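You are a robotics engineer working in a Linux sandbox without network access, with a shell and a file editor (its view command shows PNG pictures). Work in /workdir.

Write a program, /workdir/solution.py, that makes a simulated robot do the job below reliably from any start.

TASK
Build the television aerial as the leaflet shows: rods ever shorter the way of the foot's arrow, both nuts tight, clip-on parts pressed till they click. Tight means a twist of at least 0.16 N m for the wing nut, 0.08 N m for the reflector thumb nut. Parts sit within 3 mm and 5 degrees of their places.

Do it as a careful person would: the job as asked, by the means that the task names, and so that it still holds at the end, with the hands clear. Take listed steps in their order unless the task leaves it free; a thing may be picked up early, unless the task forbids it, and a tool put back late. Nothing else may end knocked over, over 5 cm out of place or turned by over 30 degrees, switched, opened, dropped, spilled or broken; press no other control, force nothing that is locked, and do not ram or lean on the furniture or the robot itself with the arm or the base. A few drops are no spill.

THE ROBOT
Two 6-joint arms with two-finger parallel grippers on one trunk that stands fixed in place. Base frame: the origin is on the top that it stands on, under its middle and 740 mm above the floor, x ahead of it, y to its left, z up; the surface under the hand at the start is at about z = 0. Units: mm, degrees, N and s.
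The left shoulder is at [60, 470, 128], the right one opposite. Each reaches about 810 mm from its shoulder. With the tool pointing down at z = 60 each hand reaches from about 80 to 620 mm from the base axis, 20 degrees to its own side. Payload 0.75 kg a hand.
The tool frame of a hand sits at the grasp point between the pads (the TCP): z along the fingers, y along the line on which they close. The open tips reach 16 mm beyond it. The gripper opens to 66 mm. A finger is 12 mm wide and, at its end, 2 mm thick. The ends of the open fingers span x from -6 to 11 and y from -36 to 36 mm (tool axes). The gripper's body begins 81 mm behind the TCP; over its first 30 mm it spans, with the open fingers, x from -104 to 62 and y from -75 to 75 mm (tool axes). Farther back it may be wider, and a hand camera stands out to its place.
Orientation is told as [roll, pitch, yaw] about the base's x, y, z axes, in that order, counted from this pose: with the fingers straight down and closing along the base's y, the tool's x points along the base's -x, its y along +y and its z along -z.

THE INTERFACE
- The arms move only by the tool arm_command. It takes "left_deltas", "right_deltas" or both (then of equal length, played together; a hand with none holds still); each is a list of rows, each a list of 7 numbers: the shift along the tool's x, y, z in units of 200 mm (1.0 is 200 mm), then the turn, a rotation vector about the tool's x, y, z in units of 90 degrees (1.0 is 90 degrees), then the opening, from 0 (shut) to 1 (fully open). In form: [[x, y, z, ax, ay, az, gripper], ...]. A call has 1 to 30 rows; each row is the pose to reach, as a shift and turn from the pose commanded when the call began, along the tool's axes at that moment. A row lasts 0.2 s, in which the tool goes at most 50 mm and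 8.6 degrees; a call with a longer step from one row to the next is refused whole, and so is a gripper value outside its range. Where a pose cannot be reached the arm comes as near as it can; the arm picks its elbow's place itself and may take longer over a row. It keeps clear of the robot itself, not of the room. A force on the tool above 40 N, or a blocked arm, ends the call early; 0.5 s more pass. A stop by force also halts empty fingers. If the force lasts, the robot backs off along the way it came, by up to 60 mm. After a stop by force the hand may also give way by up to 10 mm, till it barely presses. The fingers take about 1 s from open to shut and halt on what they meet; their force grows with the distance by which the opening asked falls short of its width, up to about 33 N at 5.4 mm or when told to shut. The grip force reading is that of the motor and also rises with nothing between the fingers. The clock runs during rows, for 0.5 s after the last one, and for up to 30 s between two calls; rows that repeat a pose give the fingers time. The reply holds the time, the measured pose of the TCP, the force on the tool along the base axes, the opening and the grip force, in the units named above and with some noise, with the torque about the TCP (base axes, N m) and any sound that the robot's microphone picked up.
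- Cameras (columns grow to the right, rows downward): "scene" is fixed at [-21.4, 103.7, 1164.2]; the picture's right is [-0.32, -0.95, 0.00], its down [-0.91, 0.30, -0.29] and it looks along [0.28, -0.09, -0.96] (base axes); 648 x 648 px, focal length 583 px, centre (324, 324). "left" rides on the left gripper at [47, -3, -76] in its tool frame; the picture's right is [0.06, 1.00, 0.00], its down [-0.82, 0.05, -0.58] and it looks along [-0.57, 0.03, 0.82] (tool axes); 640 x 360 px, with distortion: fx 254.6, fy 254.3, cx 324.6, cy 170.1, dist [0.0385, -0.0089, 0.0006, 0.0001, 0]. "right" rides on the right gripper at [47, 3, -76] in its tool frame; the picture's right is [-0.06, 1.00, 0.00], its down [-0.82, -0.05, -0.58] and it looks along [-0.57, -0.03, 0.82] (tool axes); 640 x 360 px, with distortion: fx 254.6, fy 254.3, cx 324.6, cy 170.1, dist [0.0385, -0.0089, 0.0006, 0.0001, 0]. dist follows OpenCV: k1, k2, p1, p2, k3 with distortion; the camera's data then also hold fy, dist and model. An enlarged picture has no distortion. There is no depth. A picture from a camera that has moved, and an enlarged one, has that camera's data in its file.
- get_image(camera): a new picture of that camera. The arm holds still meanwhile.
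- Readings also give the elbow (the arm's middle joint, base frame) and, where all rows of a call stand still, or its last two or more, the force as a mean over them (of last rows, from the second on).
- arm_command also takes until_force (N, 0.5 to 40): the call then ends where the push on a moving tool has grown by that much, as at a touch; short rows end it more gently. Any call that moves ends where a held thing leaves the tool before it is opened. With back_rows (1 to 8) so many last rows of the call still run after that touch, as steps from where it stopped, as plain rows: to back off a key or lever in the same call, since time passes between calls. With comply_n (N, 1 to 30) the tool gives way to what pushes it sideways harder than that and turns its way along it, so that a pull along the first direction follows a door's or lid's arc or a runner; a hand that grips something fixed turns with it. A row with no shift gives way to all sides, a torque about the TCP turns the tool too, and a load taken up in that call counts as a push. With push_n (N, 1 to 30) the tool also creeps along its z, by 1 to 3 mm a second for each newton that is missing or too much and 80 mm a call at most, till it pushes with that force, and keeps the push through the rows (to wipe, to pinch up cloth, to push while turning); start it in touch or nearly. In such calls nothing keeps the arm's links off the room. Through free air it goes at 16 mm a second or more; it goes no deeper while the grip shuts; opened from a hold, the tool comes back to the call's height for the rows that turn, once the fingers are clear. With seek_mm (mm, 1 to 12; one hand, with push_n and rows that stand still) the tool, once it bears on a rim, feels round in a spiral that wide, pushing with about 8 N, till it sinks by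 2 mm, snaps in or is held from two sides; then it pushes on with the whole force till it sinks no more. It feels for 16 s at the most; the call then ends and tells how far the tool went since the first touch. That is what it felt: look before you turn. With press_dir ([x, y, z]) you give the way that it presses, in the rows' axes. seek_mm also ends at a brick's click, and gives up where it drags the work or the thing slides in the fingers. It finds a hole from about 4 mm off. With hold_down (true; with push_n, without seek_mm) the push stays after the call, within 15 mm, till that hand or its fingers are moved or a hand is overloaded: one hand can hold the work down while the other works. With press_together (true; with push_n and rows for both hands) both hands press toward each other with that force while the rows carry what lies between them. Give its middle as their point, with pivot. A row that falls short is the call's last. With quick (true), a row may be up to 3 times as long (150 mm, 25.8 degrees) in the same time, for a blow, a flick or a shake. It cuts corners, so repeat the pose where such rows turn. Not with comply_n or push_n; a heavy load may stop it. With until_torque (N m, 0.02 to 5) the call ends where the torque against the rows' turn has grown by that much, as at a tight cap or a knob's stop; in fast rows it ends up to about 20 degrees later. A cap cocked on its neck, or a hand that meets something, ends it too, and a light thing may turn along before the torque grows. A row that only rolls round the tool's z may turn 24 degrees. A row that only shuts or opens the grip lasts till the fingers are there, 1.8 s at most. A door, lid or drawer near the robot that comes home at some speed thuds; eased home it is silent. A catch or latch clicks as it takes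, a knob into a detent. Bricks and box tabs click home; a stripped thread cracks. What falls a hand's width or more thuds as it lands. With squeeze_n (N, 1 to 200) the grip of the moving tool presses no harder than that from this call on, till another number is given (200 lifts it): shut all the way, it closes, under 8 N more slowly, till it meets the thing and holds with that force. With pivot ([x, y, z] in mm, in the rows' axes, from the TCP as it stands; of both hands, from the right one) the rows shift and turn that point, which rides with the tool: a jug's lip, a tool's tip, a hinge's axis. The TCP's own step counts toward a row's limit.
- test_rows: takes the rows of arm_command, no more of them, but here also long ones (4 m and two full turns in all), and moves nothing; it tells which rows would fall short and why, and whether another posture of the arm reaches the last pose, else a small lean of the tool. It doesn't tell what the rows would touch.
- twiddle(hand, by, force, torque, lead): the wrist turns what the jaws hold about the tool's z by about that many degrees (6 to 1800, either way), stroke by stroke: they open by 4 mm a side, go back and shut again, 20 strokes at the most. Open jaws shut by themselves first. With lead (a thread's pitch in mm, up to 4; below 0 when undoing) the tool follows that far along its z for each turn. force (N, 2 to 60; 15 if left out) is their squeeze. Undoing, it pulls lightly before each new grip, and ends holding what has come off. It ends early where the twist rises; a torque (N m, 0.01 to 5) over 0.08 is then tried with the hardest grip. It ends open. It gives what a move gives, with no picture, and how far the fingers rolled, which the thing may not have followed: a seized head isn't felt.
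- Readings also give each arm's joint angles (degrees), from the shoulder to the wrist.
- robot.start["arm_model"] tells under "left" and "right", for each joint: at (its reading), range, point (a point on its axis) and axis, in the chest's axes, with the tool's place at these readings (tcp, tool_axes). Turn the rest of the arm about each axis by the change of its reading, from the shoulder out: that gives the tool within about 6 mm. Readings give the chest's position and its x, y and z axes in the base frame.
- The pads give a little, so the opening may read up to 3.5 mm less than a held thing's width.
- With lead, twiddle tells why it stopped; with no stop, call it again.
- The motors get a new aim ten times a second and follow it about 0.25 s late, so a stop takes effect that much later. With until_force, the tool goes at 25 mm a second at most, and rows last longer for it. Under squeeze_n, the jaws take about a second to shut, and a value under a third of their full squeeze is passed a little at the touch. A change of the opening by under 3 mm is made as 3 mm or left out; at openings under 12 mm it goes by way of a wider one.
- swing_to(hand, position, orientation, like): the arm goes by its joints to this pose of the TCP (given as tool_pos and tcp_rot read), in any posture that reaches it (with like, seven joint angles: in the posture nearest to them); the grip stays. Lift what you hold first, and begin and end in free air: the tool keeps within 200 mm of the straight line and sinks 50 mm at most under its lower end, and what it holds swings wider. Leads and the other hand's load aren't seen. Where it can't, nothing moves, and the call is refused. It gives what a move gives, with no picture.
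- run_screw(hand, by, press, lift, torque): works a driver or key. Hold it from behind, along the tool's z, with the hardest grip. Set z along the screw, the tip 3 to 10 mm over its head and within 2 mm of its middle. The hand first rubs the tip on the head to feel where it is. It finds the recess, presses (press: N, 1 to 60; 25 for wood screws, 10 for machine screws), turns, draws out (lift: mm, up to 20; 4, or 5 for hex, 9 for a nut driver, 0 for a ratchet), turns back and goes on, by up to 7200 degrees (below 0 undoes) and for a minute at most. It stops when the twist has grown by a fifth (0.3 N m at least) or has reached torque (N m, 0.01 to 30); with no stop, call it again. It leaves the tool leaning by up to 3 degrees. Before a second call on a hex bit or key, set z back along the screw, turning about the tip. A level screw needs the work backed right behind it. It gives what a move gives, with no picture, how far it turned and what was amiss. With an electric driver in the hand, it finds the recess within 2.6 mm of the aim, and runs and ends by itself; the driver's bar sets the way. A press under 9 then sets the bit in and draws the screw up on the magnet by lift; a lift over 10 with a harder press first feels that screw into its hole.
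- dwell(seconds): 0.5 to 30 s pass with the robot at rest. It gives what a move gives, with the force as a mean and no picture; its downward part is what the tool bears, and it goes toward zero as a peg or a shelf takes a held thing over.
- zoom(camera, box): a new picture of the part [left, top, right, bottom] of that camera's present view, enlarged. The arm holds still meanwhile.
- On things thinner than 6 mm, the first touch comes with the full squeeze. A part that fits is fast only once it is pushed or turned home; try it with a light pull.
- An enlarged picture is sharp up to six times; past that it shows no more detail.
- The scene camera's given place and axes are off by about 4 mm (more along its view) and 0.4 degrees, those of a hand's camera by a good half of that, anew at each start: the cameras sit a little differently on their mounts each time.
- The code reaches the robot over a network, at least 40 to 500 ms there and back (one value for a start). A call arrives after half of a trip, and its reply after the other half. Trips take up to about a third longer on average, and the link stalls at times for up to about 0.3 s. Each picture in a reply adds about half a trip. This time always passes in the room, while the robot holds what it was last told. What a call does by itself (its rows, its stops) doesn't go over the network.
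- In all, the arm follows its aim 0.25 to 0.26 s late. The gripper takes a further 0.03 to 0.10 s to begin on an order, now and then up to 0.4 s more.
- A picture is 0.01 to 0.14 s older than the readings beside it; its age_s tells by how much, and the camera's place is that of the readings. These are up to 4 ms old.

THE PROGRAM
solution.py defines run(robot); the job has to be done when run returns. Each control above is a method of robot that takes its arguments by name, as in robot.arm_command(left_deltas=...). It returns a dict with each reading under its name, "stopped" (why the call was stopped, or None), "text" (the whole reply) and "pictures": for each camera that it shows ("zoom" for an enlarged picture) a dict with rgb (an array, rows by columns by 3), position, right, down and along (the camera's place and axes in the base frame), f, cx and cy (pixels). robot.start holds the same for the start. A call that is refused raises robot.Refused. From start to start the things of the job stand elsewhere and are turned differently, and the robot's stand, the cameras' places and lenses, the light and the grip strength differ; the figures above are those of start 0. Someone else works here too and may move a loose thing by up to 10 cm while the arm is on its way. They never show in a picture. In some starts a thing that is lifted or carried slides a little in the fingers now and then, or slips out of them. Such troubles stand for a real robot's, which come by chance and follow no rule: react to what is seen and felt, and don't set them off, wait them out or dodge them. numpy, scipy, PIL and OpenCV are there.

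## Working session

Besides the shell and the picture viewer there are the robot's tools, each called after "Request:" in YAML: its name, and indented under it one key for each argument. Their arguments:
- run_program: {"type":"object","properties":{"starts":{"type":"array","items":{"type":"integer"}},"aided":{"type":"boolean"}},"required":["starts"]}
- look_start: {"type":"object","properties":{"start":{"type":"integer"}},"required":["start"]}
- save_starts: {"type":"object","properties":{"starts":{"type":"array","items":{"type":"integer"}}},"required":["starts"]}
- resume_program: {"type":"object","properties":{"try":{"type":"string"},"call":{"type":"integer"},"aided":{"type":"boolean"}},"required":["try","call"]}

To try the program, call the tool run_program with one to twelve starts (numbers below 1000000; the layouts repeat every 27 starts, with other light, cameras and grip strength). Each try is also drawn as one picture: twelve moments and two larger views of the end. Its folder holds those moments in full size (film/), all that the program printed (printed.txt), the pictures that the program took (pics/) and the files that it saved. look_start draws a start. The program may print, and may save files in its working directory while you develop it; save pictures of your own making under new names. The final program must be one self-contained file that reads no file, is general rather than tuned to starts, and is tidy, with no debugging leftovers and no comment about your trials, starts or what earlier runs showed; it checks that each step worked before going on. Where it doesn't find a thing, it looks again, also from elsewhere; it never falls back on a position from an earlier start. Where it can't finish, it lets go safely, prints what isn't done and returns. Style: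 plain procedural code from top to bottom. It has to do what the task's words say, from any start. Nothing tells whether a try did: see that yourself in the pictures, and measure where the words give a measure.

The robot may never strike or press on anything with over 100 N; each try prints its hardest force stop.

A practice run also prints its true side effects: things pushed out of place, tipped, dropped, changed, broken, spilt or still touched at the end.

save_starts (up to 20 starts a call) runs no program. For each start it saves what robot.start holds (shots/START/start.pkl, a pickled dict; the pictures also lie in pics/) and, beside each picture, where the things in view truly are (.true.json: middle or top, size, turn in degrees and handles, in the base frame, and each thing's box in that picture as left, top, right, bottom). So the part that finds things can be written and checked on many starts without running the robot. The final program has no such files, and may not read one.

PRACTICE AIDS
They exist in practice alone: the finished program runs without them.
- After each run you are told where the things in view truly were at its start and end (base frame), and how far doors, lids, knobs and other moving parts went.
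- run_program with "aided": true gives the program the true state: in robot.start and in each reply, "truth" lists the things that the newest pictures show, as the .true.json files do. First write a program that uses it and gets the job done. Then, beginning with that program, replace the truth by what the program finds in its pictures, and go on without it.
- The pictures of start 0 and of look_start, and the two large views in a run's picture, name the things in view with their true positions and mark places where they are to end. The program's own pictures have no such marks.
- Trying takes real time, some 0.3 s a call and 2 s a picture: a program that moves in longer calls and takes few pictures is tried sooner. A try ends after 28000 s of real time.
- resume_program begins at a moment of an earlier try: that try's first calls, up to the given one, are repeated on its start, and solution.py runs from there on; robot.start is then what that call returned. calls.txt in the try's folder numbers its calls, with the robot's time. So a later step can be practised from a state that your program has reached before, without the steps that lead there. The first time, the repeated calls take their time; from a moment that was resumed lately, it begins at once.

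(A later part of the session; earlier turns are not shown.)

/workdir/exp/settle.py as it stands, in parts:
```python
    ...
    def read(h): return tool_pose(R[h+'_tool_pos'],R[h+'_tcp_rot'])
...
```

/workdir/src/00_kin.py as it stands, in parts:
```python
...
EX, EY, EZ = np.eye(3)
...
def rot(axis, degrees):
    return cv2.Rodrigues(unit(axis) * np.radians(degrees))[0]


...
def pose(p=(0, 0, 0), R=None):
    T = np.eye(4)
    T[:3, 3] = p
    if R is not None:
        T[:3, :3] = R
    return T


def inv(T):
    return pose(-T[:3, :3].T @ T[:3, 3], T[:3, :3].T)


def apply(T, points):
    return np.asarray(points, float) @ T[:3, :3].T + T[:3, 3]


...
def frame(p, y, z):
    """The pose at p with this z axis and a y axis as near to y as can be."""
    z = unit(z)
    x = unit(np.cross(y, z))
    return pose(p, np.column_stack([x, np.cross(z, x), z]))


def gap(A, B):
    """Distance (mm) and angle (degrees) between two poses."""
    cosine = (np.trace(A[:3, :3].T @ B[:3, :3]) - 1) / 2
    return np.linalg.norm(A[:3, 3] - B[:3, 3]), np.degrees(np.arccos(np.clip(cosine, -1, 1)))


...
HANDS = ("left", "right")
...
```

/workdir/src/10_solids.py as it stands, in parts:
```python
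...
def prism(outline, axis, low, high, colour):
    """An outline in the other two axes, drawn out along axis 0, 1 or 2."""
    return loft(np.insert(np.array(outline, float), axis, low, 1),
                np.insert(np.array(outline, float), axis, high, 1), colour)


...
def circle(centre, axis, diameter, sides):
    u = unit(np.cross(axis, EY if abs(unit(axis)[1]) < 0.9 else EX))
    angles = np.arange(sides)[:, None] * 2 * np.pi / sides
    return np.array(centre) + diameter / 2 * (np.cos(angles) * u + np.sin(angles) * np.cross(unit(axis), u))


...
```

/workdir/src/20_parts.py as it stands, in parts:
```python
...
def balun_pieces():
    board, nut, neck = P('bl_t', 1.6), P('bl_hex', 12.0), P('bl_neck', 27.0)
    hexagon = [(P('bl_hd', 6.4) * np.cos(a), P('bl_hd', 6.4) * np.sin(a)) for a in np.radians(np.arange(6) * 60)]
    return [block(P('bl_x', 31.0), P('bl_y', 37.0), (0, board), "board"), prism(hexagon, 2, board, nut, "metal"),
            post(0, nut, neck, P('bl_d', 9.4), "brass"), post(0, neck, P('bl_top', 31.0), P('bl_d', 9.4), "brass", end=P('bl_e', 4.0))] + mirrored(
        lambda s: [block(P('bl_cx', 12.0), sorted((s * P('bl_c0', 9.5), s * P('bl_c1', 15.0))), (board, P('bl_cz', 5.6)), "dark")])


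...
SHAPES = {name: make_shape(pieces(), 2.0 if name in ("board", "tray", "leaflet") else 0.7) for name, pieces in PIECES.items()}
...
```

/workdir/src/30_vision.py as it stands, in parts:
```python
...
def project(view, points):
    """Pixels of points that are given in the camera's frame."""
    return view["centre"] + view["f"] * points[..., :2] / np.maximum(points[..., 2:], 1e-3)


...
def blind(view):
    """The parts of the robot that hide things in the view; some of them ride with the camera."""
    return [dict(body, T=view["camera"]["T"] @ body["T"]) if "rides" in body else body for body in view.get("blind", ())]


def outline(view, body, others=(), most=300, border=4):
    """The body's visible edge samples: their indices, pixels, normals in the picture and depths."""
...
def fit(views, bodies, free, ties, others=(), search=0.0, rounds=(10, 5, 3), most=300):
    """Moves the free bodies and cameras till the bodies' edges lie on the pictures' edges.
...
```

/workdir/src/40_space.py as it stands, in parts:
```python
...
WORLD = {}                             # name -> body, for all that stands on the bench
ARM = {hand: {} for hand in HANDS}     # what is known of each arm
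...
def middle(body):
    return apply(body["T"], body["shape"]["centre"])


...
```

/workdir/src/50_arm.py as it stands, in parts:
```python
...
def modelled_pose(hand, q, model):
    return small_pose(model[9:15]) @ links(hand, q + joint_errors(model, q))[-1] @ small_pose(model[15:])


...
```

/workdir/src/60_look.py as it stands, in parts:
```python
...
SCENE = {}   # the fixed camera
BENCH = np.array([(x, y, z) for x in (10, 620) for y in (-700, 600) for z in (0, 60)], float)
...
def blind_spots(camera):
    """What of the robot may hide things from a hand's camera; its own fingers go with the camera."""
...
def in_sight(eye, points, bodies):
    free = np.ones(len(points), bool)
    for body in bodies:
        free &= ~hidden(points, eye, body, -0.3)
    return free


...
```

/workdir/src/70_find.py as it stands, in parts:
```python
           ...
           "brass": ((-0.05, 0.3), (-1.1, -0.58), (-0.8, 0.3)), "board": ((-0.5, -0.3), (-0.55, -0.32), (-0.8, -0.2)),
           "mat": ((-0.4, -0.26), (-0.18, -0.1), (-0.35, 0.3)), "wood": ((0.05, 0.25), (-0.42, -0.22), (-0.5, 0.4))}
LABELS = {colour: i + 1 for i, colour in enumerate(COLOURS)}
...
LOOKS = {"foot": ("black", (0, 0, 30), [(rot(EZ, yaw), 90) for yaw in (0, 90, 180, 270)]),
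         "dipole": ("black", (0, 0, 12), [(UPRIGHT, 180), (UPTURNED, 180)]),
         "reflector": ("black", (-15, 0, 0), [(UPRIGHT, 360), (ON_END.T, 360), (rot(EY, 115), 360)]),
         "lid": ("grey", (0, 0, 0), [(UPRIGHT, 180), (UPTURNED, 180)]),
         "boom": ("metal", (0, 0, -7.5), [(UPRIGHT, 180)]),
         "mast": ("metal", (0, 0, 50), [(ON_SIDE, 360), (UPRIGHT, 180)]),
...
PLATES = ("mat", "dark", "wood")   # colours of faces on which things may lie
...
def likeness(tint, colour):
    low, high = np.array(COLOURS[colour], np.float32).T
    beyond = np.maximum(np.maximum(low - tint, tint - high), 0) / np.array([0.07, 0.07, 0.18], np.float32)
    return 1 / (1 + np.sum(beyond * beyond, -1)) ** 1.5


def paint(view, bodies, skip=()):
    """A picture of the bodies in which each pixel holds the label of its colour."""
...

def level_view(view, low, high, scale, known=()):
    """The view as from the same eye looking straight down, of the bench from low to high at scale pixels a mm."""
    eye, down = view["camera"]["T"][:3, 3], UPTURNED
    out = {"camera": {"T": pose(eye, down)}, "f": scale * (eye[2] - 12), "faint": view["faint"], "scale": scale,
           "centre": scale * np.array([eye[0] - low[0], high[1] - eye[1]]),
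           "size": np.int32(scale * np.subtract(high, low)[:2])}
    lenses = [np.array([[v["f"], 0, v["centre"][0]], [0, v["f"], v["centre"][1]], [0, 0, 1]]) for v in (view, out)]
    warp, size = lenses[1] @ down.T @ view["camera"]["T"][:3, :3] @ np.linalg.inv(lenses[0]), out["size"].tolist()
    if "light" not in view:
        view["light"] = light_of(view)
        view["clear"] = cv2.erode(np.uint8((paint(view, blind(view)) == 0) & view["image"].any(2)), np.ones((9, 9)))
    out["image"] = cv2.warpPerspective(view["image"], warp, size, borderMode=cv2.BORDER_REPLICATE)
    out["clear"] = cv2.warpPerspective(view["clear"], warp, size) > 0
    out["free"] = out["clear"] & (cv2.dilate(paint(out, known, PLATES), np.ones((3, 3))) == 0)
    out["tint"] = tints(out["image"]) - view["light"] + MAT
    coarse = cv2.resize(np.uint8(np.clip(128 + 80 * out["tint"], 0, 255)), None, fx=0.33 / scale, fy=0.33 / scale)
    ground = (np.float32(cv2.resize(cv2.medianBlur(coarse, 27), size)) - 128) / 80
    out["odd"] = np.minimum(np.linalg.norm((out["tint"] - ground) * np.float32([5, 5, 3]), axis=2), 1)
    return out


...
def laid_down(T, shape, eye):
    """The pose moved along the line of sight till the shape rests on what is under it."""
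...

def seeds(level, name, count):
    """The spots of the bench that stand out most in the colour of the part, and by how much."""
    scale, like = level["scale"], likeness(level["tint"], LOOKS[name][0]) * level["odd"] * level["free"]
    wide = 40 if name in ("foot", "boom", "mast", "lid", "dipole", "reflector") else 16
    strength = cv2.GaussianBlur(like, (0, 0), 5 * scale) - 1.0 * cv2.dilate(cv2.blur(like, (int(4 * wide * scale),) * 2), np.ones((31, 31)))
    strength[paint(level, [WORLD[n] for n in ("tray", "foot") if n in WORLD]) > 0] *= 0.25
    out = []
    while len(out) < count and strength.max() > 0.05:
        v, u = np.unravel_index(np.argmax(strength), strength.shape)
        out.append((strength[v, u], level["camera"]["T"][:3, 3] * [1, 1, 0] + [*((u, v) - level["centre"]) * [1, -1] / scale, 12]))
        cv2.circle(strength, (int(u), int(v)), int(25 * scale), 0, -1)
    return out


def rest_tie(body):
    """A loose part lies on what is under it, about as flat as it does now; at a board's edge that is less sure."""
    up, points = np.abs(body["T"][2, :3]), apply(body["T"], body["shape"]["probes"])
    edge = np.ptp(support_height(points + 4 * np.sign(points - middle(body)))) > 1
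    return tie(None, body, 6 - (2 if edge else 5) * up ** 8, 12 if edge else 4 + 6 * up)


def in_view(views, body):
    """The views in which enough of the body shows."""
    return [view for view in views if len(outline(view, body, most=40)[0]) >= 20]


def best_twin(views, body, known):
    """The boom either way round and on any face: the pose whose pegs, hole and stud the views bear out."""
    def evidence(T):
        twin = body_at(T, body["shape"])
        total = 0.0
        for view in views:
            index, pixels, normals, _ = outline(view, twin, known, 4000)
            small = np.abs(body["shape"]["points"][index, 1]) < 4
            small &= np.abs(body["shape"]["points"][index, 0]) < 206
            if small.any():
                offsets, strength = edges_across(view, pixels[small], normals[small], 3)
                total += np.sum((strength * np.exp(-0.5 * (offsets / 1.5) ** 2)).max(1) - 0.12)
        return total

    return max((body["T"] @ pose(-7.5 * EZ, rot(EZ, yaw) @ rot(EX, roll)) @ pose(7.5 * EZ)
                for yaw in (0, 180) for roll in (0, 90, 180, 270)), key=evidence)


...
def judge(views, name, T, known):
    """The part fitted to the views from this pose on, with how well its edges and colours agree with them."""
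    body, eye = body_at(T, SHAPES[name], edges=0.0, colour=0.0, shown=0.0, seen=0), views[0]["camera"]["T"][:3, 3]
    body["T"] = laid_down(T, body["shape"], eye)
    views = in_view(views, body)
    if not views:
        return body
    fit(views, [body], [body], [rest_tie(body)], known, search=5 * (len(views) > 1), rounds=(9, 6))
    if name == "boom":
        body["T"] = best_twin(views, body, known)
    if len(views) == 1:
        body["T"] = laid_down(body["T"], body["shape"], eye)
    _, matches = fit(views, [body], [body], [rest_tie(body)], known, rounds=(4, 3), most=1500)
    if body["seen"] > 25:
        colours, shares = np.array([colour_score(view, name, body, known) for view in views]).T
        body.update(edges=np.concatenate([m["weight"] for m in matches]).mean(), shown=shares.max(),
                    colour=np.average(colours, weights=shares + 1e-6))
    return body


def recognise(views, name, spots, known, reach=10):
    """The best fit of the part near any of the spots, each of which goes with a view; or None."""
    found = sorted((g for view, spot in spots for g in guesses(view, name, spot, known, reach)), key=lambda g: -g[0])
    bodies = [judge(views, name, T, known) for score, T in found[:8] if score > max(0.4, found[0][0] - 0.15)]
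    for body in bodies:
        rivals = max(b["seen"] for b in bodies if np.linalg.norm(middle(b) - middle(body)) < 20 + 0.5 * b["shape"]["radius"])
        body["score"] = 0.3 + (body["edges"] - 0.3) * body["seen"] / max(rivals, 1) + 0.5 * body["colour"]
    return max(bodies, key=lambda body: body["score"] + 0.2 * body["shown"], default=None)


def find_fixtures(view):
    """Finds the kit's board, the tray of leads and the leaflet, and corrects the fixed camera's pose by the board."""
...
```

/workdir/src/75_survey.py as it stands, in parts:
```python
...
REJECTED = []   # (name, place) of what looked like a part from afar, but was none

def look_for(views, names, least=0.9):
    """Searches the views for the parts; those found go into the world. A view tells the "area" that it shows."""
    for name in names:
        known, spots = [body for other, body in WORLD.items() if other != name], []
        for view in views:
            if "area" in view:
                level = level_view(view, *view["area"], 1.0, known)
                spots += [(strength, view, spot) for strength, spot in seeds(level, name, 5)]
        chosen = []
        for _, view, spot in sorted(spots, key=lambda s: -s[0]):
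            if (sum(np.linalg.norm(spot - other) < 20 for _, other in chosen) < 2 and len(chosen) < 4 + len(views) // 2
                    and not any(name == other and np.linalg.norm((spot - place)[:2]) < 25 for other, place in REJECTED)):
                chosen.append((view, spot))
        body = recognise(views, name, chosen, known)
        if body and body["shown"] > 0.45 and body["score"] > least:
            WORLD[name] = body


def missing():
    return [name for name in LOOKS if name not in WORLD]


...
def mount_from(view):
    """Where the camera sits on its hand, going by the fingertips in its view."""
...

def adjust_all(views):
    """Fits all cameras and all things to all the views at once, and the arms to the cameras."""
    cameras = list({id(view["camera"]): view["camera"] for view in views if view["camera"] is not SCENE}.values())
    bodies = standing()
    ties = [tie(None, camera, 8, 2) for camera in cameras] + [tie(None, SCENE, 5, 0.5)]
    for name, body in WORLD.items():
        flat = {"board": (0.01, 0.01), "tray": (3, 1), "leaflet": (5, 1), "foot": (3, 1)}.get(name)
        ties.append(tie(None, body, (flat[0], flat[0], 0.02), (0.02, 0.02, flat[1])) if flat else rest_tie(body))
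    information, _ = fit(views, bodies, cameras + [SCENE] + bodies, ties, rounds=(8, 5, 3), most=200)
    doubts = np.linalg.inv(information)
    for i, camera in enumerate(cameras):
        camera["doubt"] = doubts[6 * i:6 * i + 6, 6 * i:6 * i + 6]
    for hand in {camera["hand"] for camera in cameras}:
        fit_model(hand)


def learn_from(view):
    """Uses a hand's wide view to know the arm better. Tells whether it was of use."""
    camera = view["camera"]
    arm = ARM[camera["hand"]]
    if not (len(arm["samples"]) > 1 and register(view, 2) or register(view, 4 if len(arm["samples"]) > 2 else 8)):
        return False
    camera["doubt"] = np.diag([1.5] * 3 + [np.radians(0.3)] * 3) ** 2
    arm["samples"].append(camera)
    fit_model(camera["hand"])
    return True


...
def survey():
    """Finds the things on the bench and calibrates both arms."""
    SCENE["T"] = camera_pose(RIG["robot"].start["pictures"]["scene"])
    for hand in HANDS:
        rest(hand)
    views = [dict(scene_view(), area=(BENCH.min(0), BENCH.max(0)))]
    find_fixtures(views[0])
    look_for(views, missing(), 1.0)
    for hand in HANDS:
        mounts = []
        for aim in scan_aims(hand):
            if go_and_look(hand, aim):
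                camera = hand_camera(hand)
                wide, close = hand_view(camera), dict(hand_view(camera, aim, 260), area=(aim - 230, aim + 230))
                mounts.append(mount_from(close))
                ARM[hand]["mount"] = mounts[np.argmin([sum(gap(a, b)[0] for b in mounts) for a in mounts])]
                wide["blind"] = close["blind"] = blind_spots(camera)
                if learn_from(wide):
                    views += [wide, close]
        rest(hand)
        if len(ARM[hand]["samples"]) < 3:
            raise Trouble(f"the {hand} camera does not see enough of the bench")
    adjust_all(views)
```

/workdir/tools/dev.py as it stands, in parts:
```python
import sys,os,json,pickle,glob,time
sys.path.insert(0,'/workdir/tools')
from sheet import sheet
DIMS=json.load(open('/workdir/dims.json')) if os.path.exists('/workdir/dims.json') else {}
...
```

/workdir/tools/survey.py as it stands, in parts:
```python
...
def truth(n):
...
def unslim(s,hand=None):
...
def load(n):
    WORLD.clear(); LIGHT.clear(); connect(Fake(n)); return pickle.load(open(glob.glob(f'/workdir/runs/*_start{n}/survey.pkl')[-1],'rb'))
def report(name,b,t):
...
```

```bash
cd /workdir && sed -i "s#glob.glob(f'/workdir/runs/\*_start{n}/survey.pkl')\[-1\]#sorted(glob.glob(f'/workdir/runs/*_start{n}/survey.pkl'))[-1]#" tools/survey.py && cat >> tools/survey.py <<'E'
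def board_y(n):
    t=truth(n); return round((t['dipole']['centre'][1]-350)/100)*100+30
def gauge(n): return pose((340,board_y(n),0),rot(EZ,-90))@inv(WORLD['board']['T'])
def wrong(n,name,b,tol=4):
    t=truth(n).get(name)
    if t is None: return False
    T=gauge(n)@b['T']; tilt=np.degrees(np.arccos(np.clip(T[2,2],-1,1))); yaw=np.degrees(np.arctan2(T[1,0],T[0,0]))
    return np.linalg.norm(apply(T,b['shape']['centre'])-t['centre'])>tol or abs(tilt-t['tilt'])>12 or name in('boom','reflector') and abs((yaw-t['yaw']+180)%360-180)>10
def tell(n,name,b): return report(name,dict(b,T=gauge(n)@b['T']),truth(n).get(name))+' | s%.2f e%.2f c%.2f sh%.2f'%tuple(b.get(k,0) for k in('score','edges','colour','shown'))
E
cat > /tmp/a.py <<'E'
import sys; sys.path.insert(0,'/workdir/tools')
from survey import *
for n in map(int,sys.argv[1:]):
    D=load(n); v=dict(unslim(D['scene']),area=(BENCH.min(0),BENCH.max(0))); tr=truth(n); t0=time.time()
    find_fixtures(v); print('---',n)
    for name in LOOKS:
        known=list(WORLD.values()); look_for([v],[name],0); b=WORLD.pop(name,None)
        if b is None or wrong(n,name,b) or b['score']<1:
            print(tell(n,name,b) if b else name+' none')
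            if name in tr and (b is None or wrong(n,name,b)):
                c=apply(inv(gauge(n)),tr[name]['centre']); S=seeds(level_view(v,*v['area'],1.0,known),name,12)
                t=recognise([v],name,[(v,c)],known,25)
                print('     seeds',[(i,round(s,2).item(),round(np.linalg.norm(p-c))) for i,(s,p) in enumerate(S) if np.linalg.norm(p-c)<SHAPES[name]['radius']+10][:3],tell(n,name,t) if t else None)
        if b and b['score']>.9 and not wrong(n,name,b,25): WORLD[name]=b
E
export OMP_NUM_THREADS=1; python /tmp/a.py 2 7 9 > /tmp/o1 2>&1 & python /tmp/a.py 14 16 11 >/tmp/o2 2>&1; wait; cat /tmp/o1 /tmp/o2
```

```text
--- 2
boom       d=[-0.94  4.23 11.61] tilt 97/90 yaw 91/91 | s1.07 e0.80 c0.54 sh1.00
     seeds [(4, 0.7699999809265137, 194), (5, 0.7699999809265137, 168), (7, 0.7599999904632568, 143)] boom       d=[ 0.   -0.88  4.9 ] tilt 97/90 yaw 91/91 | s1.09 e0.82 c0.54 sh1.00
mast       d=[-0.35  0.82 -6.01] tilt 96/96 yaw -71/-72 | s1.15 e0.78 c0.73 sh1.00
     seeds [(2, 0.7799999713897705, 50), (3, 0.7699999809265137, 24), (4, 0.7599999904632568, 31)] mast       d=[-0.35  0.82 -6.04] tilt 96/96 yaw -71/-72 | s1.15 e0.78 c0.73 sh1.00
red        d=[-0.52  0.33  1.69] tilt 88/90 yaw 1/-5 | s0.96 e0.58 c0.80 sh1.00
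yellow     d=[ 3.49  0.04 -5.37] tilt 86/0 yaw -66/-90 | s0.87 e0.53 c0.69 sh1.00
     seeds [(0, 0.800000011920929, 14)] yellow     d=[-0.2  -0.57 -0.59] tilt 1/0 yaw 89/-90 | s0.87 e0.52 c0.74 sh1.00
green      d=[-0.01 -0.47 -0.67] tilt 1/0 yaw 89/-90 | s0.94 e0.61 c0.74 sh1.00
blue       d=[-0.11 -0.63 -0.72] tilt 1/0 yaw 90/-90 | s0.88 e0.55 c0.72 sh1.00
white      d=[-0.17 -0.66 -0.54] tilt 2/0 yaw 90/-90 | s1.00 e0.66 c0.75 sh1.00
cap        d=[-0.58 -0.15 -0.3 ] tilt 178/0 yaw -10/-2 | s0.94 e0.61 c0.81 sh1.00
     seeds [(0, 0.699999988079071, 5)] cap        d=[-0.14 -0.06 -0.02] tilt 2/0 yaw -1/-2 | s1.00 e0.59 c0.82 sh1.00
--- 7
boom none
     seeds [(3, 0.8100000023841858, 208), (4, 0.7799999713897705, 196), (5, 0.7699999809265137, 170)] boom       d=[ 1.27 -0.3  -3.59] tilt 8/0 yaw 95/95 | s1.28 e0.83 c0.90 sh1.00
mast       d=[ 1.43  0.98 -5.62] tilt 90/89 yaw -102/-101 | s1.11 e0.75 c0.71 sh1.00
     seeds [(0, 0.8600000143051147, 50), (1, 0.8500000238418579, 25), (2, 0.8500000238418579, 12)] mast       d=[ 1.45  1.02 -5.71] tilt 90/89 yaw -102/-101 | s1.11 e0.75 c0.72 sh1.00
red        d=[ 1.32 -1.47 -3.34] tilt 85/90 yaw -4/-5 | s0.93 e0.57 c0.80 sh1.00
clamp      d=[ 79.36 378.46  14.56] tilt 77/0 yaw 96/-51 | s0.87 e0.61 c0.51 sh1.00
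     seeds [] clamp      d=[-0.35  0.39 -0.13] tilt 1/0 yaw 129/-51 | s1.24 e0.84 c0.81 sh1.00
wing nut   d=[-30.44 444.85   1.95] tilt 7/90 yaw 125/38 | s0.57 e0.30 c0.55 sh1.00
     seeds [] wing nut   d=[-0.85 -0.05 -0.06] tilt 89/90 yaw 38/38 | s1.12 e0.70 c0.85 sh1.00
--- 9
boom none
     seeds [(4, 0.7900000214576721, 56), (5, 0.7699999809265137, 31), (6, 0.7699999809265137, 198)] boom       d=[-0.32 -1.05  1.34] tilt 1/0 yaw -90/-90 | s1.14 e0.81 c0.66 sh0.71
mast       d=[ 2.63  4.04 -4.55] tilt 89/89 yaw 115/-65 | s1.02 e0.68 c0.68 sh1.00
     seeds [(0, 0.8600000143051147, 60), (1, 0.8600000143051147, 29), (2, 0.8600000143051147, 13)] mast       d=[ 2.67  4.09 -4.59] tilt 89/89 yaw 115/-65 | s1.02 e0.68 c0.68 sh1.00
orange none
     seeds [] None
green none
     seeds [] None
white      d=[-182.55  426.35    0.53] tilt 13/0 yaw -7/-90 | s0.56 e0.37 c0.39 sh1.00
     seeds [] None
balun      d=[ 0.48 -0.08 -0.56] tilt 14/14 yaw 41/-139 | s0.99 e0.70 c0.59 sh1.00
clamp      d=[  7.93 635.29  11.79] tilt 82/24 yaw 94/-35 | s0.68 e0.64 c0.26 sh1.00
     seeds [(9, 0.6000000238418579, 8)] clamp      d=[-0.09 -1.31  2.92] tilt 85/24 yaw -40/-35 | s1.00 e0.74 c0.84 sh1.00
wing nut   d=[-45.58 467.81  -0.89] tilt 97/90 yaw -94/146 | s0.66 e0.43 c0.44 sh1.00
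     seeds [(6, 0.6100000143051147, 5)] wing nut   d=[-0.27  0.15 -0.09] tilt 89/90 yaw 147/146 | s1.05 e0.70 c0.70 sh1.00
cap        d=[ 0.38 -2.63  0.81] tilt 91/90 yaw 1/-180 | s0.97 e0.70 c0.54 sh0.82
--- 14
foot none
dipole none
     seeds [(5, 0.7699999809265137, 16), (6, 0.7699999809265137, 51), (7, 0.75, 98)] dipole     d=[ 0.51  0.64 -0.42] tilt 0/0 yaw 91/-90 | s1.03 e0.61 c0.84 sh1.00
reflector  d=[ 55.44 108.19 -46.64] tilt 120/0 yaw 93/-87 | s0.66 e0.50 c0.33 sh1.00
     seeds [(4, 0.7799999713897705, 130), (5, 0.7699999809265137, 85), (6, 0.7699999809265137, 55)] None
boom none
     seeds [(2, 0.8100000023841858, 179), (3, 0.800000011920929, 168), (4, 0.7900000214576721, 194)] None
mast       d=[ 2.92  6.45 -5.09] tilt 84/84 yaw 52/52 | s0.97 e0.69 c0.57 sh1.00
     seeds [(0, 0.8600000143051147, 20), (1, 0.8600000143051147, 45)] mast       d=[ 3.14  7.24 -5.65] tilt 84/84 yaw -128/52 | s0.98 e0.69 c0.57 sh1.00
orange none
     seeds [] None
white      d=[-180.99  433.52    3.61] tilt 173/0 yaw -1/-90 | s0.68 e0.40 c0.62 sh0.70
     seeds [] white      d=[10.86 11.96  0.07] tilt 177/0 yaw 89/-90 | s1.07 e0.78 c0.58 sh0.37
balun      d=[ 2.76  3.12 -1.91] tilt 16/16 yaw 136/136 | s1.01 e0.70 c0.63 sh1.00
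     seeds [(0, 0.5199999809265137, 23), (1, 0.47999998927116394, 16)] None
clamp      d=[151.22 385.19   9.03] tilt 83/22 yaw 87/89 | s0.74 e0.42 c0.69 sh0.98
     seeds [(8, 0.5899999737739563, 9)] clamp      d=[-0.65 -0.79  1.16] tilt 26/22 yaw 90/89 | s1.10 e0.85 c0.82 sh1.00
wing nut   d=[104.63 339.16   1.71] tilt 5/90 yaw 101/-16 | s0.75 e0.37 c0.75 sh0.98
     seeds [] wing nut   d=[-0.47  0.09 -0.24] tilt 91/90 yaw -15/-16 | s1.07 e0.71 c0.72 sh1.00
--- 16
dipole     d=[-215.28 -190.23   -9.14] tilt 8/0 yaw 8/-90 | s0.51 e0.29 c0.44 sh1.00
     seeds [(8, 0.36000001430511475, 41)] None
reflector none
     seeds [(8, 0.36000001430511475, 113)] None
boom       d=[-118.04  223.29    4.87] tilt 5/0 yaw 57/-83 | s0.64 e0.24 c0.79 sh0.85
     seeds [(4, 0.7799999713897705, 201), (6, 0.7599999904632568, 176), (7, 0.7300000190734863, 185)] boom       d=[-3.7   3.72 -5.73] tilt 100/0 yaw -83/-83 | s1.16 e0.80 c0.73 sh1.00
mast       d=[-0.28  2.45  4.32] tilt 94/87 yaw -35/146 | s0.98 e0.81 c0.68 sh0.82
     seeds [(1, 0.8199999928474426, 16), (3, 0.800000011920929, 11), (5, 0.7699999809265137, 36)] mast       d=[ 1.6  -1.32 -6.64] tilt 87/87 yaw 146/146 | s0.98 e0.81 c0.68 sh0.82
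white      d=[0.48 1.05 0.47] tilt 91/90 yaw 7/177 | s0.99 e0.62 c0.75 sh0.90
balun      d=[ 3.01 -0.99 -3.94] tilt 4/15 yaw 74/75 | s0.88 e0.64 c0.63 sh1.00
     seeds [(0, 0.5299999713897705, 15), (1, 0.3799999952316284, 22), (2, 0.09000000357627869, 18)] balun      d=[ 2.   -0.55 -2.27] tilt 14/15 yaw 75/75 | s1.08 e0.76 c0.72 sh1.00
clamp      d=[-0.26  1.26 -0.21] tilt 0/0 yaw 64/-117 | s0.98 e0.79 c0.78 sh1.00
wing nut   d=[ 0.62  0.33 -0.54] tilt 90/90 yaw 43/42 | s0.96 e0.66 c0.60 sh1.00
--- 11
lid        d=[-0.39 -0.1   0.66] tilt 3/0 yaw 130/-50 | s0.99 e0.86 c0.91 sh1.00
boom       d=[-62.28 217.79  15.74] tilt 92/6 yaw 53/-80 | s0.54 e0.25 c0.60 sh1.00
     seeds [(4, 0.75, 194), (5, 0.7400000095367432, 169), (6, 0.7200000286102295, 143)] boom       d=[-5.5   8.21 -5.02] tilt 97/6 yaw 100/-80 | s1.05 e0.79 c0.53 sh1.00
clamp      no truth | s0.70 e0.48 c0.64 sh1.00
wing nut   d=[-45.16 190.92  -7.11] tilt 83/90 yaw 103/101 | s0.72 e0.49 c0.46 sh1.00
     seeds [(6, 0.49000000953674316, 12)] wing nut   d=[1.   0.71 0.55] tilt 85/90 yaw 104/101 | s1.28 e0.81 c0.94 sh0.31
thumb nut  d=[ 87.53 909.37  -7.06] tilt 114/0 yaw -45/141 | s0.76 e0.68 c0.31 sh1.00
     seeds [] None
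```

```bash
cd /workdir && python - <<'E'
s=open('src/70_find.py').read()
a=s.index('def seeds'); b=s.index('def rest_tie')
s=s[:a]+'''def seeds(level, name, count):
    """The spots of the bench that stand out most in the colour and size of the part, and by how much."""
    colour, scale = LOOKS[name][0], level["scale"]
    size = np.linalg.norm(np.ptp(np.vstack([s["corners"] for s in SHAPES[name]["solids"] if s["colour"] == colour]), axis=0))
    like = cv2.GaussianBlur(likeness(level["tint"], colour) * level["odd"] * level["free"], (0, 0), 2 * scale)
    _, patches, boxes, centres = cv2.connectedComponentsWithStats(np.uint8(like > 0.25))
    fitting = np.exp(-0.4 * np.abs(np.log(np.hypot(boxes[:, 2], boxes[:, 3]) / (scale * size)))) * (np.arange(len(boxes)) > 0)
    strength = cv2.GaussianBlur(like, (0, 0), 4.5 * scale) * np.float32(fitting)[patches]
    rows, columns = np.nonzero(patches)
    strength[rows, columns] *= 1 - 0.3 * np.tanh(np.hypot(*((columns, rows) - centres[patches[rows, columns]].T)) / (scale * size))
    strength[paint(level, [WORLD[n] for n in ("tray", "foot") if n in WORLD and n != name]) > 0] *= 0.4
    out = []
    while len(out) < count and strength.max() > 0.05:
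        v, u = np.unravel_index(np.argmax(strength), strength.shape)
        out.append((strength[v, u], level["camera"]["T"][:3, 3] * [1, 1, 0] + [*((u, v) - level["centre"]) * [1, -1] / scale, 12]))
        strength[patches == patches[v, u]] *= 0.6
        cv2.circle(strength, (int(u), int(v)), int(22 * scale), 0, -1)
    return out


'''+s[b:]
s=s.replace('''    if len(views) == 1:
        body["T"] = laid_down(body["T"], body["shape"], eye)
    _, matches = fit(views, [body], [body], [rest_tie(body)], known, rounds=(4, 3), most=1500)
''','''    _, matches = fit(views, [body], [body], [rest_tie(body)], known, rounds=(4, 3), most=1500)
    if len(views) == 1:
        body["T"] = laid_down(body["T"], body["shape"], eye)
''')
s=s.replace('''        body["score"] = 0.3 + (body["edges"] - 0.3) * body["seen"] / max(rivals, 1) + 0.5 * body["colour"]
    return max(bodies, key=lambda body: body["score"] + 0.2 * body["shown"], default=None)''','''        body["score"] = body["edges"] + 0.5 * body["colour"]
        body["rank"] = body["score"] + 0.2 * body["shown"] - 0.6 * (body["edges"] - 0.3) * (1 - body["seen"] / max(rivals, 1))
    return max(bodies, key=lambda body: body["rank"], default=None)''')
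open('src/70_find.py','w').write(s)
s=open('src/75_survey.py').read()
s=s.replace("look_for(views, missing(), 1.0)","look_for(views, missing())")
s=s.replace('''    adjust_all(views)
''','''    complete(views)
''')
s=s.replace('''def learn_from''','''def complete(views):
    """Brings all views into agreement, then looks again at each part with all of them."""
    for _ in range(2):
        adjust_all(views)
        for name in LOOKS:
            if name in WORLD:
                body, known = WORLD.pop(name), list(WORLD.values())
                spot = apply(body["T"], LOOKS[name][1])
                best = max(views, key=lambda view: sharpness(view, body, known))
                again = recognise(views, name, [(best, spot)], known, also=[body["T"]])
                if again["score"] > 0.9:
                    WORLD[name] = again
        if not missing():
            break
        look_for(views, missing())
    adjust_all(views)


def sharpness(view, body, known):
    """How much of the body the view shows, and how large."""
    _, pixels, _, depths = outline(view, body, known, 2000)
    return np.sum(np.sqrt(view["f"] / depths))


def learn_from''')
open('src/75_survey.py','w').write(s)
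s=open('src/70_find.py').read()
s=s.replace('def recognise(views, name, spots, known, reach=10):','def recognise(views, name, spots, known, reach=10, also=()):')
s=s.replace('''    bodies = [judge(views, name, T, known) for score, T in found[:8] if score > max(0.4, found[0][0] - 0.15)]
''','''    poses = [*also] + [T for score, T in found[:6] if score > max(0.4, found[0][0] - 0.15)]
    bodies = [judge(views, name, T, known) for T in poses]
''')
open('src/70_find.py','w').write(s)
E
cat > /tmp/a.py <<'E'
import sys; sys.path.insert(0,'/workdir/tools')
from survey import *
for n in map(int,sys.argv[1:]):
    D=load(n); v=dict(unslim(D['scene']),area=(BENCH.min(0),BENCH.max(0))); tr=truth(n); t0=time.time(); views=[v]
    find_fixtures(v); look_for(views,missing()); print('---',n,'missing',missing(),'wrong',[k for k,b in WORLD.items() if wrong(n,k,b,7)],round(time.time()-t0))
    for hand in HANDS:
        mounts=[]; V=[x for x in D['views'] if x[0]==hand]
        for (_,_,w),(_,aim,s) in zip(V[::2],V[1::2]):
            wide=unslim(w,hand); cam=wide['camera']; close=dict(unslim(s,hand),camera=cam,area=(aim-230,aim+230)); mounts.append(mount_from(close)); T0=cam['T']
            ARM[hand]["mount"] = mounts[np.argmin([sum(gap(a, b)[0] for b in mounts) for a in mounts])]
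            wide['blind']=close['blind']=blind_spots(cam); ok=learn_from(wide)
            if ok: views+=[wide,close]
            print('%s %.0f/%.1f'%(ok,*gap(T0,cam['T'])),end=' ')
        print(round(time.time()-t0))
    complete(views)
    for h in HANDS:
        a=ARM[h]; E=[(modelled_pose(h,c['q'],a['model']),c['T']@inv(a['mount'])) for c in a['samples']]
        print(h,a['model'][:15].round(1),np.array([gap(*e) for e in E]).T.round(1).tolist())
    print('foot',(gauge(n)@WORLD['foot']['T'])[:3,3] if 'foot' in WORLD else None,'missing',missing(),round(time.time()-t0))
    for name,b in WORLD.items():
        if name in LOOKS and (wrong(n,name,b,2) or b['score']<1): print('  ',tell(n,name,b))
    pickle.dump(({k:b['T'] for k,b in WORLD.items()},{h:{k:ARM[h][k] for k in('model','mount')} for h in HANDS},SCENE['T'],[v['camera']['T'] for v in views]),open(f'/tmp/world{n}.pkl','wb'))
E
export OMP_NUM_THREADS=1; python /tmp/a.py 2 7 9 > /tmp/o1 2>&1 & python /tmp/a.py 14 16 11 >/tmp/o2 2>&1; wait; cat /tmp/o1 /tmp/o2
```

```text
--- 2 missing ['mast', 'yellow'] wrong ['cap'] 15
True 7/2.5 True 2/0.8 True 3/0.8 True 2/0.7 True 3/0.3 20
True 2/3.9 True 4/1.3 True 5/0.8 True 3/0.6 True 2/0.1 25
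left [-0.4  0.1  0.2  0.2  1.4 -2.2 -0.1  0.  -0.1  6.8 -0.5  0.8  0.1  0.  -0.1] [[0.3, 0.6, 0.7, 0.5, 0.6], [0.1, 0.1, 0.2, 0.1, 0.1]]
right [-0.6 -0.1 -0.3  3.2  1.3  1.3 -0.   0.  -0.1  9.5 -4.2 -0.1 -0.1  0.2  0.1] [[0.4, 0.5, 0.8, 0.6, 0.4], [0.0, 0.1, 0.3, 0.2, 0.1]]
foot [365.63  30.56   8.75] missing ['boom', 'thumb nut'] 108
   mast       d=[ 0.13  0.25 -0.28] tilt 98/96 yaw 109/-72 | s0.97 e0.67 c0.61 sh1.00
   red        d=[-0.08  0.28  0.49] tilt 89/90 yaw -33/-5 | s0.98 e0.62 c0.72 sh1.00
   green      d=[-0.12  0.1   0.06] tilt 1/0 yaw 90/-90 | s0.99 e0.61 c0.76 sh1.00
   white      d=[-0.06  0.15 -0.07] tilt 0/0 yaw 90/-90 | s1.00 e0.66 c0.68 sh1.00
   balun      d=[-0.28  0.23 -1.  ] tilt 2/0 yaw 73/-107 | s0.98 e0.64 c0.68 sh1.00
--- 7 missing [] wrong [] 16
True 6/3.1 True 6/0.7 True 2/0.1 True 4/0.7 True 2/0.3 22
True 7/1.4 True 3/0.4 True 2/0.5 True 3/0.6 True 2/0.3 27
left [-0.6 -0.5 -0.3  1.5 -1.7 -3.3  0.   0.  -0.1 -1.7 -3.7 -0.6 -0.   0.2  0. ] [[0.5, 0.8, 0.9, 3.5, 0.3], [0.1, 0.1, 0.0, 0.7, 0.2]]
right [-0.2  0.  -0.2  0.9  0.9  0.8  0.  -0.  -0.1  9.7 -5.2  0.1 -0.   0.   0.1] [[0.1, 0.2, 0.4, 0.1, 0.4], [0.0, 0.0, 0.0, 0.0, 0.0]]
foot [365.33 -70.06   9.64] missing [] 62
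   dipole     d=[0.23 0.6  0.61] tilt 0/0 yaw 98/-82 | s1.00 e0.59 c0.80 sh1.00
   reflector  d=[0.37 0.78 1.3 ] tilt 0/0 yaw -90/-90 | s0.99 e0.62 c0.74 sh1.00
   mast       d=[0.21 0.82 0.06] tilt 89/89 yaw 78/-101 | s0.98 e0.66 c0.63 sh1.00
   red        d=[-0.28 -0.08  0.44] tilt 89/90 yaw -19/-5 | s0.96 e0.57 c0.77 sh0.86
   balun      d=[ 0.42  0.35 -1.62] tilt 2/0 yaw 105/105 | s0.98 e0.65 c0.66 sh1.00
--- 9 missing ['reflector', 'orange', 'green', 'white', 'cap'] wrong [] 13
True 17/8.9 True 7/1.2 True 4/0.6 True 2/1.0 True 2/0.5 17
True 5/3.1 True 2/0.1 True 4/0.1 True 2/0.3 True 3/0.8 21
left [ -1.3   0.2  -0.2   4.4  -4.4   3.2  -0.3  -0.   -0.  -21.8   4.5   0.5  -0.2  -0.    0.2] [[0.3, 1.2, 0.6, 1.4, 1.9], [0.0, 0.3, 0.1, 0.4, 0.3]]
right [ 0.6  0.5  0.1 -2.1 -0.2  3.2  0.2  0.  -0.4 -4.6  2.5 -0.1 -0.3 -0.2 -0. ] [[0.2, 0.2, 0.3, 0.1, 0.8], [0.1, 0.1, 0.1, 0.1, 0.2]]
foot [365.62 -69.42   8.28] missing ['balun'] 85
--- 14 missing ['foot', 'dipole', 'orange', 'white', 'balun'] wrong [] 15
True 4/1.8 True 2/0.2 True 1/0.3 True 1/0.4 True 2/0.6 18
True 8/9.7 True 2/0.4 True 3/0.6 True 3/0.6 True 2/0.2 22
left [ 0.2 -0.   0.1 -0.5 -0.5 -1.5 -0.  -0.1 -0.2 -2.1  0.2  0.   0.   0.1  0. ] [[0.2, 0.3, 1.0, 0.6, 1.0], [0.1, 0.2, 0.2, 0.1, 0.4]]
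right [-2.  -0.2 -0.4  6.6 -0.2  3.7  0.1  0.   0.  -4.5 -6.4  0.3  0.   0.1 -0.1] [[0.2, 0.1, 0.8, 0.9, 0.8], [0.0, 0.1, 0.2, 0.3, 0.2]]
foot [366.21 -68.67  10.22] missing ['balun'] 89
   dipole     d=[ 0.09  0.03 -0.1 ] tilt 1/0 yaw 90/-90 | s0.99 e0.56 c0.85 sh0.99
   boom       d=[-0.37 -0.42  0.93] tilt 10/0 yaw -90/-90 | s0.99 e0.64 c0.71 sh1.00
   mast       d=[ 0.73 -0.28  0.54] tilt 84/84 yaw 52/52 | s0.92 e0.64 c0.57 sh1.00
--- 16 missing ['dipole', 'reflector'] wrong [] 16
True 5/1.0 True 15/2.2 True 7/1.2 True 7/0.7 True 13/1.2 20
True 3/6.9 True 7/1.3 True 1/0.5 True 5/0.1 True 3/0.1 25
left [ 0.1 -0.4 -0.1  0.5 -0.7 -1.2  0.1  0.   0.1 -0.9  8.3 -0.2 -0.1  0.1  0. ] [[0.6, 0.4, 0.6, 0.3, 0.3], [0.1, 0.2, 0.1, 0.2, 0.1]]
right [-1.2 -1.7 -0.1  3.7  1.9  2.4 -0.1  0.   0.2  3.6  5.8 -0.6 -0.3  1.   0. ] [[1.3, 0.6, 1.7, 1.1, 0.8], [0.1, 0.5, 0.3, 0.3, 0.2]]
foot [366.13  30.57   9.4 ] missing ['balun'] 100
   mast       d=[0.89 1.81 1.42] tilt 87/87 yaw 146/146 | s0.99 e0.68 c0.62 sh1.00
   wing nut   d=[ 0.13 -0.08  1.04] tilt 89/90 yaw 41/42 | s1.00 e0.67 c0.65 sh1.00
   cap        d=[ 1.6   0.32 -1.79] tilt 1/0 yaw 15/11 | s1.09 e0.72 c0.74 sh1.00
--- 11 missing ['mast', 'wing nut', 'thumb nut'] wrong [] 16
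True 12/2.1 True 1/0.5 True 3/0.4 True 4/0.8 True 1/0.3 20
True 12/2.9 True 8/1.4 True 3/0.4 True 4/0.7 True 5/0.4 25
left [-0.6 -0.1  0.2  2.1  0.1 -2.2  0.2 -0.  -0.3 12.1 -5.  -0.2  0.1  0.  -0.1] [[0.2, 0.3, 1.2, 2.0, 0.8], [0.0, 0.1, 0.2, 0.5, 0.3]]
right [ 0.2  0.1  0.3 -0.8  1.9  2.7  0.1 -0.  -0.1 17.7 -7.3  0.3 -0.1  0.1  0.1] [[0.5, 0.6, 2.6, 2.0, 0.7], [0.1, 0.2, 0.4, 0.4, 0.1]]
foot [ 365.19 -170.1     9.15] missing ['clamp', 'wing nut'] 98
   white      d=[-0.74 -0.14  1.92] tilt 92/90 yaw -105/81 | s1.25 e0.79 c0.90 sh1.00
   thumb nut  d=[-0.04 -0.95 -1.96] tilt 2/0 yaw 5/141 | s1.12 e0.79 c0.65 sh1.00
```

```bash
cd /workdir && python - <<'E'
s=open('src/70_find.py').read()
a=s.index('def in_view'); b=s.index('def best_twin')
s=s[:a]+'''def best_views(views, body, known):
    """The views, one a camera and three at most, that show the body best."""
    if len(views) == 1:
        return views
    worth, chosen = [], {}
    for view in views:
        local = apply(inv(view["camera"]["T"]), middle(body))
        off = np.abs(project(view, local) - view["size"] / 2) - view["size"] / 2
        near = local[2] > 20 and off.max() * local[2] < body["shape"]["radius"] * view["f"]
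        points = apply(body["T"], body["shape"]["probes"][::1 + len(body["shape"]["probes"]) // 40])
        pixels = project(view, apply(inv(view["camera"]["T"]), points))
        inside = points[np.all((pixels > 0) & (pixels < view["size"]), 1) & near]
        shown = in_sight(view["camera"]["T"][:3, 3], inside, [*known, *blind(view)]).sum() if len(inside) else 0
        worth.append(shown / len(points) * min(view["f"] / np.linalg.norm(local), 3))
    for i in np.argsort(worth)[::-1]:
        if worth[i] > 0.5 * max(worth):
            chosen.setdefault(id(views[i]["camera"]), views[i])
    return list(chosen.values())[:3]


'''+s[b:]
s=s.replace("    views = in_view(views, body)\n","    views = best_views(views, body, known)\n")
s=s.replace('''"wood": ((0.05, 0.25), (-0.42, -0.22), (-0.5, 0.4))}''','''"wood": ((0.05, 0.25), (-0.42, -0.22), (-0.5, 0.4)),
           "mixed": ((-0.5, 0.7), (-1, 0.1), (-2, 0.3))}''')
s=s.replace('''def level_view(view, low, high, scale, known=()):''','''def free_pixels(level, known):
    return level["clear"] & (cv2.dilate(paint(level, known, PLATES), np.ones((3, 3))) == 0)


def level_view(view, low, high, scale, known=()):''').replace('''out["free"] = out["clear"] & (cv2.dilate(paint(out, known, PLATES), np.ones((3, 3))) == 0)''','''out["free"] = free_pixels(out, known)''')
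s=s.replace('''def recognise(views, name, spots, known, reach=10, also=()):''','''def recognise(views, name, spots, known, reach=10, also=()):''')
open('src/70_find.py','w').write(s)
s=open('src/20_parts.py').read()
s=s.replace('prism(hexagon, 2, board, nut, "metal")','prism(hexagon, 2, board, nut, "mixed")').replace('''(board, P('bl_cz', 5.6)), "dark")''','''(board, P('bl_cz', 5.6)), "mixed")''')
open('src/20_parts.py','w').write(s)
s=open('src/75_survey.py').read()
a=s.index('def look_for'); b=s.index('def missing')
s=s[:a]+'''def look_for(views, names):
    """Searches the views for the parts; those found go into the world. A view tells the "area" that it shows."""
    spots = {name: [] for name in names}
    levels = [(view, level_view(view, *view["area"], 1.0 if view["camera"] is SCENE else 0.7)) for view in views if "area" in view]
    for name in names:
        known, spots, chosen = [body for other, body in WORLD.items() if other != name], [], []
        for view, level in levels:
            spots += [(strength, view, spot) for strength, spot in seeds(dict(level, free=free_pixels(level, known)), name, 4)]
        for _, view, spot in sorted(spots, key=lambda s: -s[0]):
            if (sum(np.linalg.norm(spot - other) < 20 for _, other in chosen) < 2
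                    and not any(name == other and np.linalg.norm((spot - place)[:2]) < 25 for other, place in REJECTED)):
                chosen.append((view, spot))
        for batch in (chosen[:2], chosen[2:4], chosen[4:8]):
            body = recognise(views, name, batch, known)
            if body and body["shown"] > 0.45 and body["score"] > max(0.86, WORLD.get(name, {}).get("score", 0)):
                WORLD[name] = body
                if body["score"] > 1.05:
                    break
    if "foot" in names and "foot" in WORLD:
        T = WORLD["foot"]["T"]
        WORLD["foot"]["T"] = pose([*T[:2, 3], 8], frame(T[:3, 3], T[:3, 1], EZ)[:3, :3])


'''.replace('    spots = {name: [] for name in names}\n','')+s[b:]
a=s.index('def complete'); b=s.index('def learn_from')
s=s[:a]+'''def complete(views):
    """Brings all views into agreement, drops what they do not bear out and looks for what is missing."""
    adjust_all(views)
    for name in LOOKS:
        if name in WORLD and WORLD[name]["matched"] < 0.62:
            del WORLD[name]
    if missing():
        look_for(views, missing())
    adjust_all(views)


'''+s[b:]
s=s.replace("rounds=(8, 5, 3), most=200)","rounds=(7, 3), most=150)")
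open('src/75_survey.py','w').write(s)
E
export OMP_NUM_THREADS=1; python /tmp/a.py 2 7 9 > /tmp/o1 2>&1 & python /tmp/a.py 14 16 11 >/tmp/o2 2>&1; wait; cat /tmp/o1 /tmp/o2 | grep -v '^True'
```

```text
--- 2 missing ['mast'] wrong ['cap'] 11
left [-0.4  0.1  0.2  0.1  1.3 -2.1 -0.1  0.  -0.1  6.4 -0.7  0.6  0.1 -0.  -0.1] [[0.3, 0.7, 0.7, 0.4, 0.8], [0.1, 0.1, 0.2, 0.1, 0.1]]
right [-0.6  0.1 -0.2  3.2  1.1  1.2 -0.1  0.  -0.2  9.2 -4.7 -0.1  0.   0.1  0.1] [[0.3, 0.5, 0.6, 0.7, 0.5], [0.0, 0.1, 0.2, 0.2, 0.1]]
foot [366.1   30.44   8.  ] missing [] 27
   red        d=[-0.18  0.14  0.21] tilt 89/90 yaw -18/-5 | s0.99 e0.61 c0.75 sh1.00
   yellow     d=[-0.17 -0.22 -0.03] tilt 0/0 yaw 90/-90 | s0.88 e0.50 c0.76 sh1.00
   green      d=[-0.23  0.05 -0.04] tilt 1/0 yaw 90/-90 | s0.97 e0.61 c0.72 sh1.00
   blue       d=[-0.28 -0.05  0.28] tilt 0/0 yaw 90/-90 | s0.90 e0.54 c0.72 sh1.00
   cap        d=[ 0.02  0.48 -2.64] tilt 179/0 yaw -7/-2 | s1.01 e0.60 c0.82 sh1.00
   mast       d=[ 0.03  0.28 -0.76] tilt 98/96 yaw -71/-72 | s1.00 e0.68 c0.64 sh1.00
--- 7 missing [] wrong [] 11
left [-0.7 -0.4 -0.3  1.6 -1.7 -3.4  0.   0.  -0.1 -1.9 -3.4 -0.6  0.   0.2  0. ] [[0.4, 0.6, 1.0, 3.6, 0.8], [0.1, 0.1, 0.1, 0.9, 0.5]]
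right [-0.2  0.2 -0.1  0.9  0.6  0.8  0.  -0.  -0.2  9.8 -6.  -0.1 -0.  -0.   0.1] [[0.3, 0.5, 0.8, 0.3, 0.3], [0.0, 0.1, 0.1, 0.0, 0.1]]
foot [365.94 -70.21   8.01] missing [] 27
   red        d=[ 0.06 -0.36 -0.28] tilt 88/90 yaw -8/-5 | s0.96 e0.57 c0.78 sh1.00
   balun      d=[ 0.53  0.28 -2.11] tilt 2/0 yaw 105/105 | s1.20 e0.75 c0.90 sh1.00
--- 9 missing ['reflector', 'orange', 'green', 'white'] wrong ['cap'] 10
left [ -1.4  -0.7   0.2   4.3  -4.3   3.2   0.2  -0.    0.2 -22.3   1.8  -1.   -0.1  -0.2   0.2] [[0.3, 2.5, 2.2, 1.0, 0.7], [0.1, 0.7, 0.4, 0.2, 0.1]]
right [ 0.5  0.8  0.3 -2.2 -0.6  3.  -0.1  0.  -0.7 -4.5  2.1  0.2 -0.2 -0.2 -0. ] [[0.7, 0.5, 0.8, 0.7, 1.1], [0.1, 0.1, 0.3, 0.1, 0.2]]
foot [365.78 -69.38   8.  ] missing [] 28
   clamp      d=[-0.56 -1.46  3.62] tilt 33/24 yaw 141/-35 | s1.28 e0.86 c0.84 sh1.00
   cap        d=[-2.09 -5.04  3.49] tilt 94/90 yaw 1/-180 | s1.04 e0.69 c0.70 sh0.84
--- 14 missing ['foot', 'dipole', 'orange', 'white'] wrong [] 10
left [ 0.2  0.1 -0.1 -0.5 -0.3 -1.5 -0.1 -0.  -0.4 -1.3  0.4  0.4  0.   0.4  0. ] [[0.4, 0.3, 0.9, 0.4, 1.2], [0.1, 0.1, 0.2, 0.1, 0.3]]
right [-2.  -0.3 -0.3  6.6 -0.1  3.7  0.1  0.  -0.  -3.4 -6.3  0.1 -0.   0.2 -0.1] [[0.6, 0.3, 0.4, 1.7, 1.8], [0.1, 0.0, 0.1, 0.3, 0.4]]
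foot [366.09 -70.2    8.05] missing [] 26
   mast       d=[ 0.81 -0.7   0.52] tilt 84/84 yaw 52/52 | s0.95 e0.67 c0.56 sh1.00
   balun      d=[ 1.12  0.4  -1.65] tilt 16/16 yaw 136/136 | s1.07 e0.70 c0.75 sh1.00
--- 16 missing ['dipole', 'reflector'] wrong [] 12
left [ 0.1 -0.3  0.5  0.3 -1.5 -1.2  0.1 -0.  -0.2 -1.9  7.4  0.1  0.   0.   0. ] [[0.3, 0.2, 1.2, 1.0, 0.8], [0.1, 0.1, 0.3, 0.2, 0.2]]
right [-1.2 -0.6  0.2  3.7  1.   2.3 -0.3  0.  -0.3  2.9  5.  -0.3  0.   0.3  0. ] [[1.6, 1.8, 1.0, 0.8, 0.5], [0.2, 0.6, 0.1, 0.1, 0.3]]
foot [366.16  30.19   8.02] missing [] 31
   white      d=[1.03 0.32 0.31] tilt 95/90 yaw -1/177 | s0.99 e0.61 c0.75 sh0.90
   wing nut   d=[0.05 0.07 0.75] tilt 89/90 yaw 41/42 | s0.96 e0.66 c0.59 sh1.00
   reflector  d=[0.26 0.11 1.91] tilt 0/0 yaw -90/-90 | s0.99 e0.56 c0.84 sh0.83
--- 11 missing ['mast', 'wing nut', 'thumb nut'] wrong [] 11
left [-0.8 -0.   0.3  2.2  0.2 -2.4 -0.  -0.  -0.5 12.3 -6.7 -0.6  0.  -0.  -0.1] [[0.6, 0.5, 0.2, 2.1, 0.8], [0.1, 0.1, 0.1, 0.8, 0.3]]
right [-0.2  0.3  0.1 -0.1  2.   2.1  0.1  0.  -0.3 18.2 -9.2  0.7 -0.1 -0.1  0.1] [[3.0, 1.5, 2.1, 5.9, 1.6], [0.5, 0.2, 0.2, 0.8, 0.2]]
foot [ 365.41 -171.62    7.98] missing ['clamp', 'wing nut'] 32
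   white      d=[-1.21  0.38  2.52] tilt 92/90 yaw -92/81 | s1.26 e0.81 c0.91 sh1.00
   thumb nut  d=[-1.09 -1.21 -1.76] tilt 2/0 yaw 4/141 | s1.19 e0.79 c0.79 sh1.00
```

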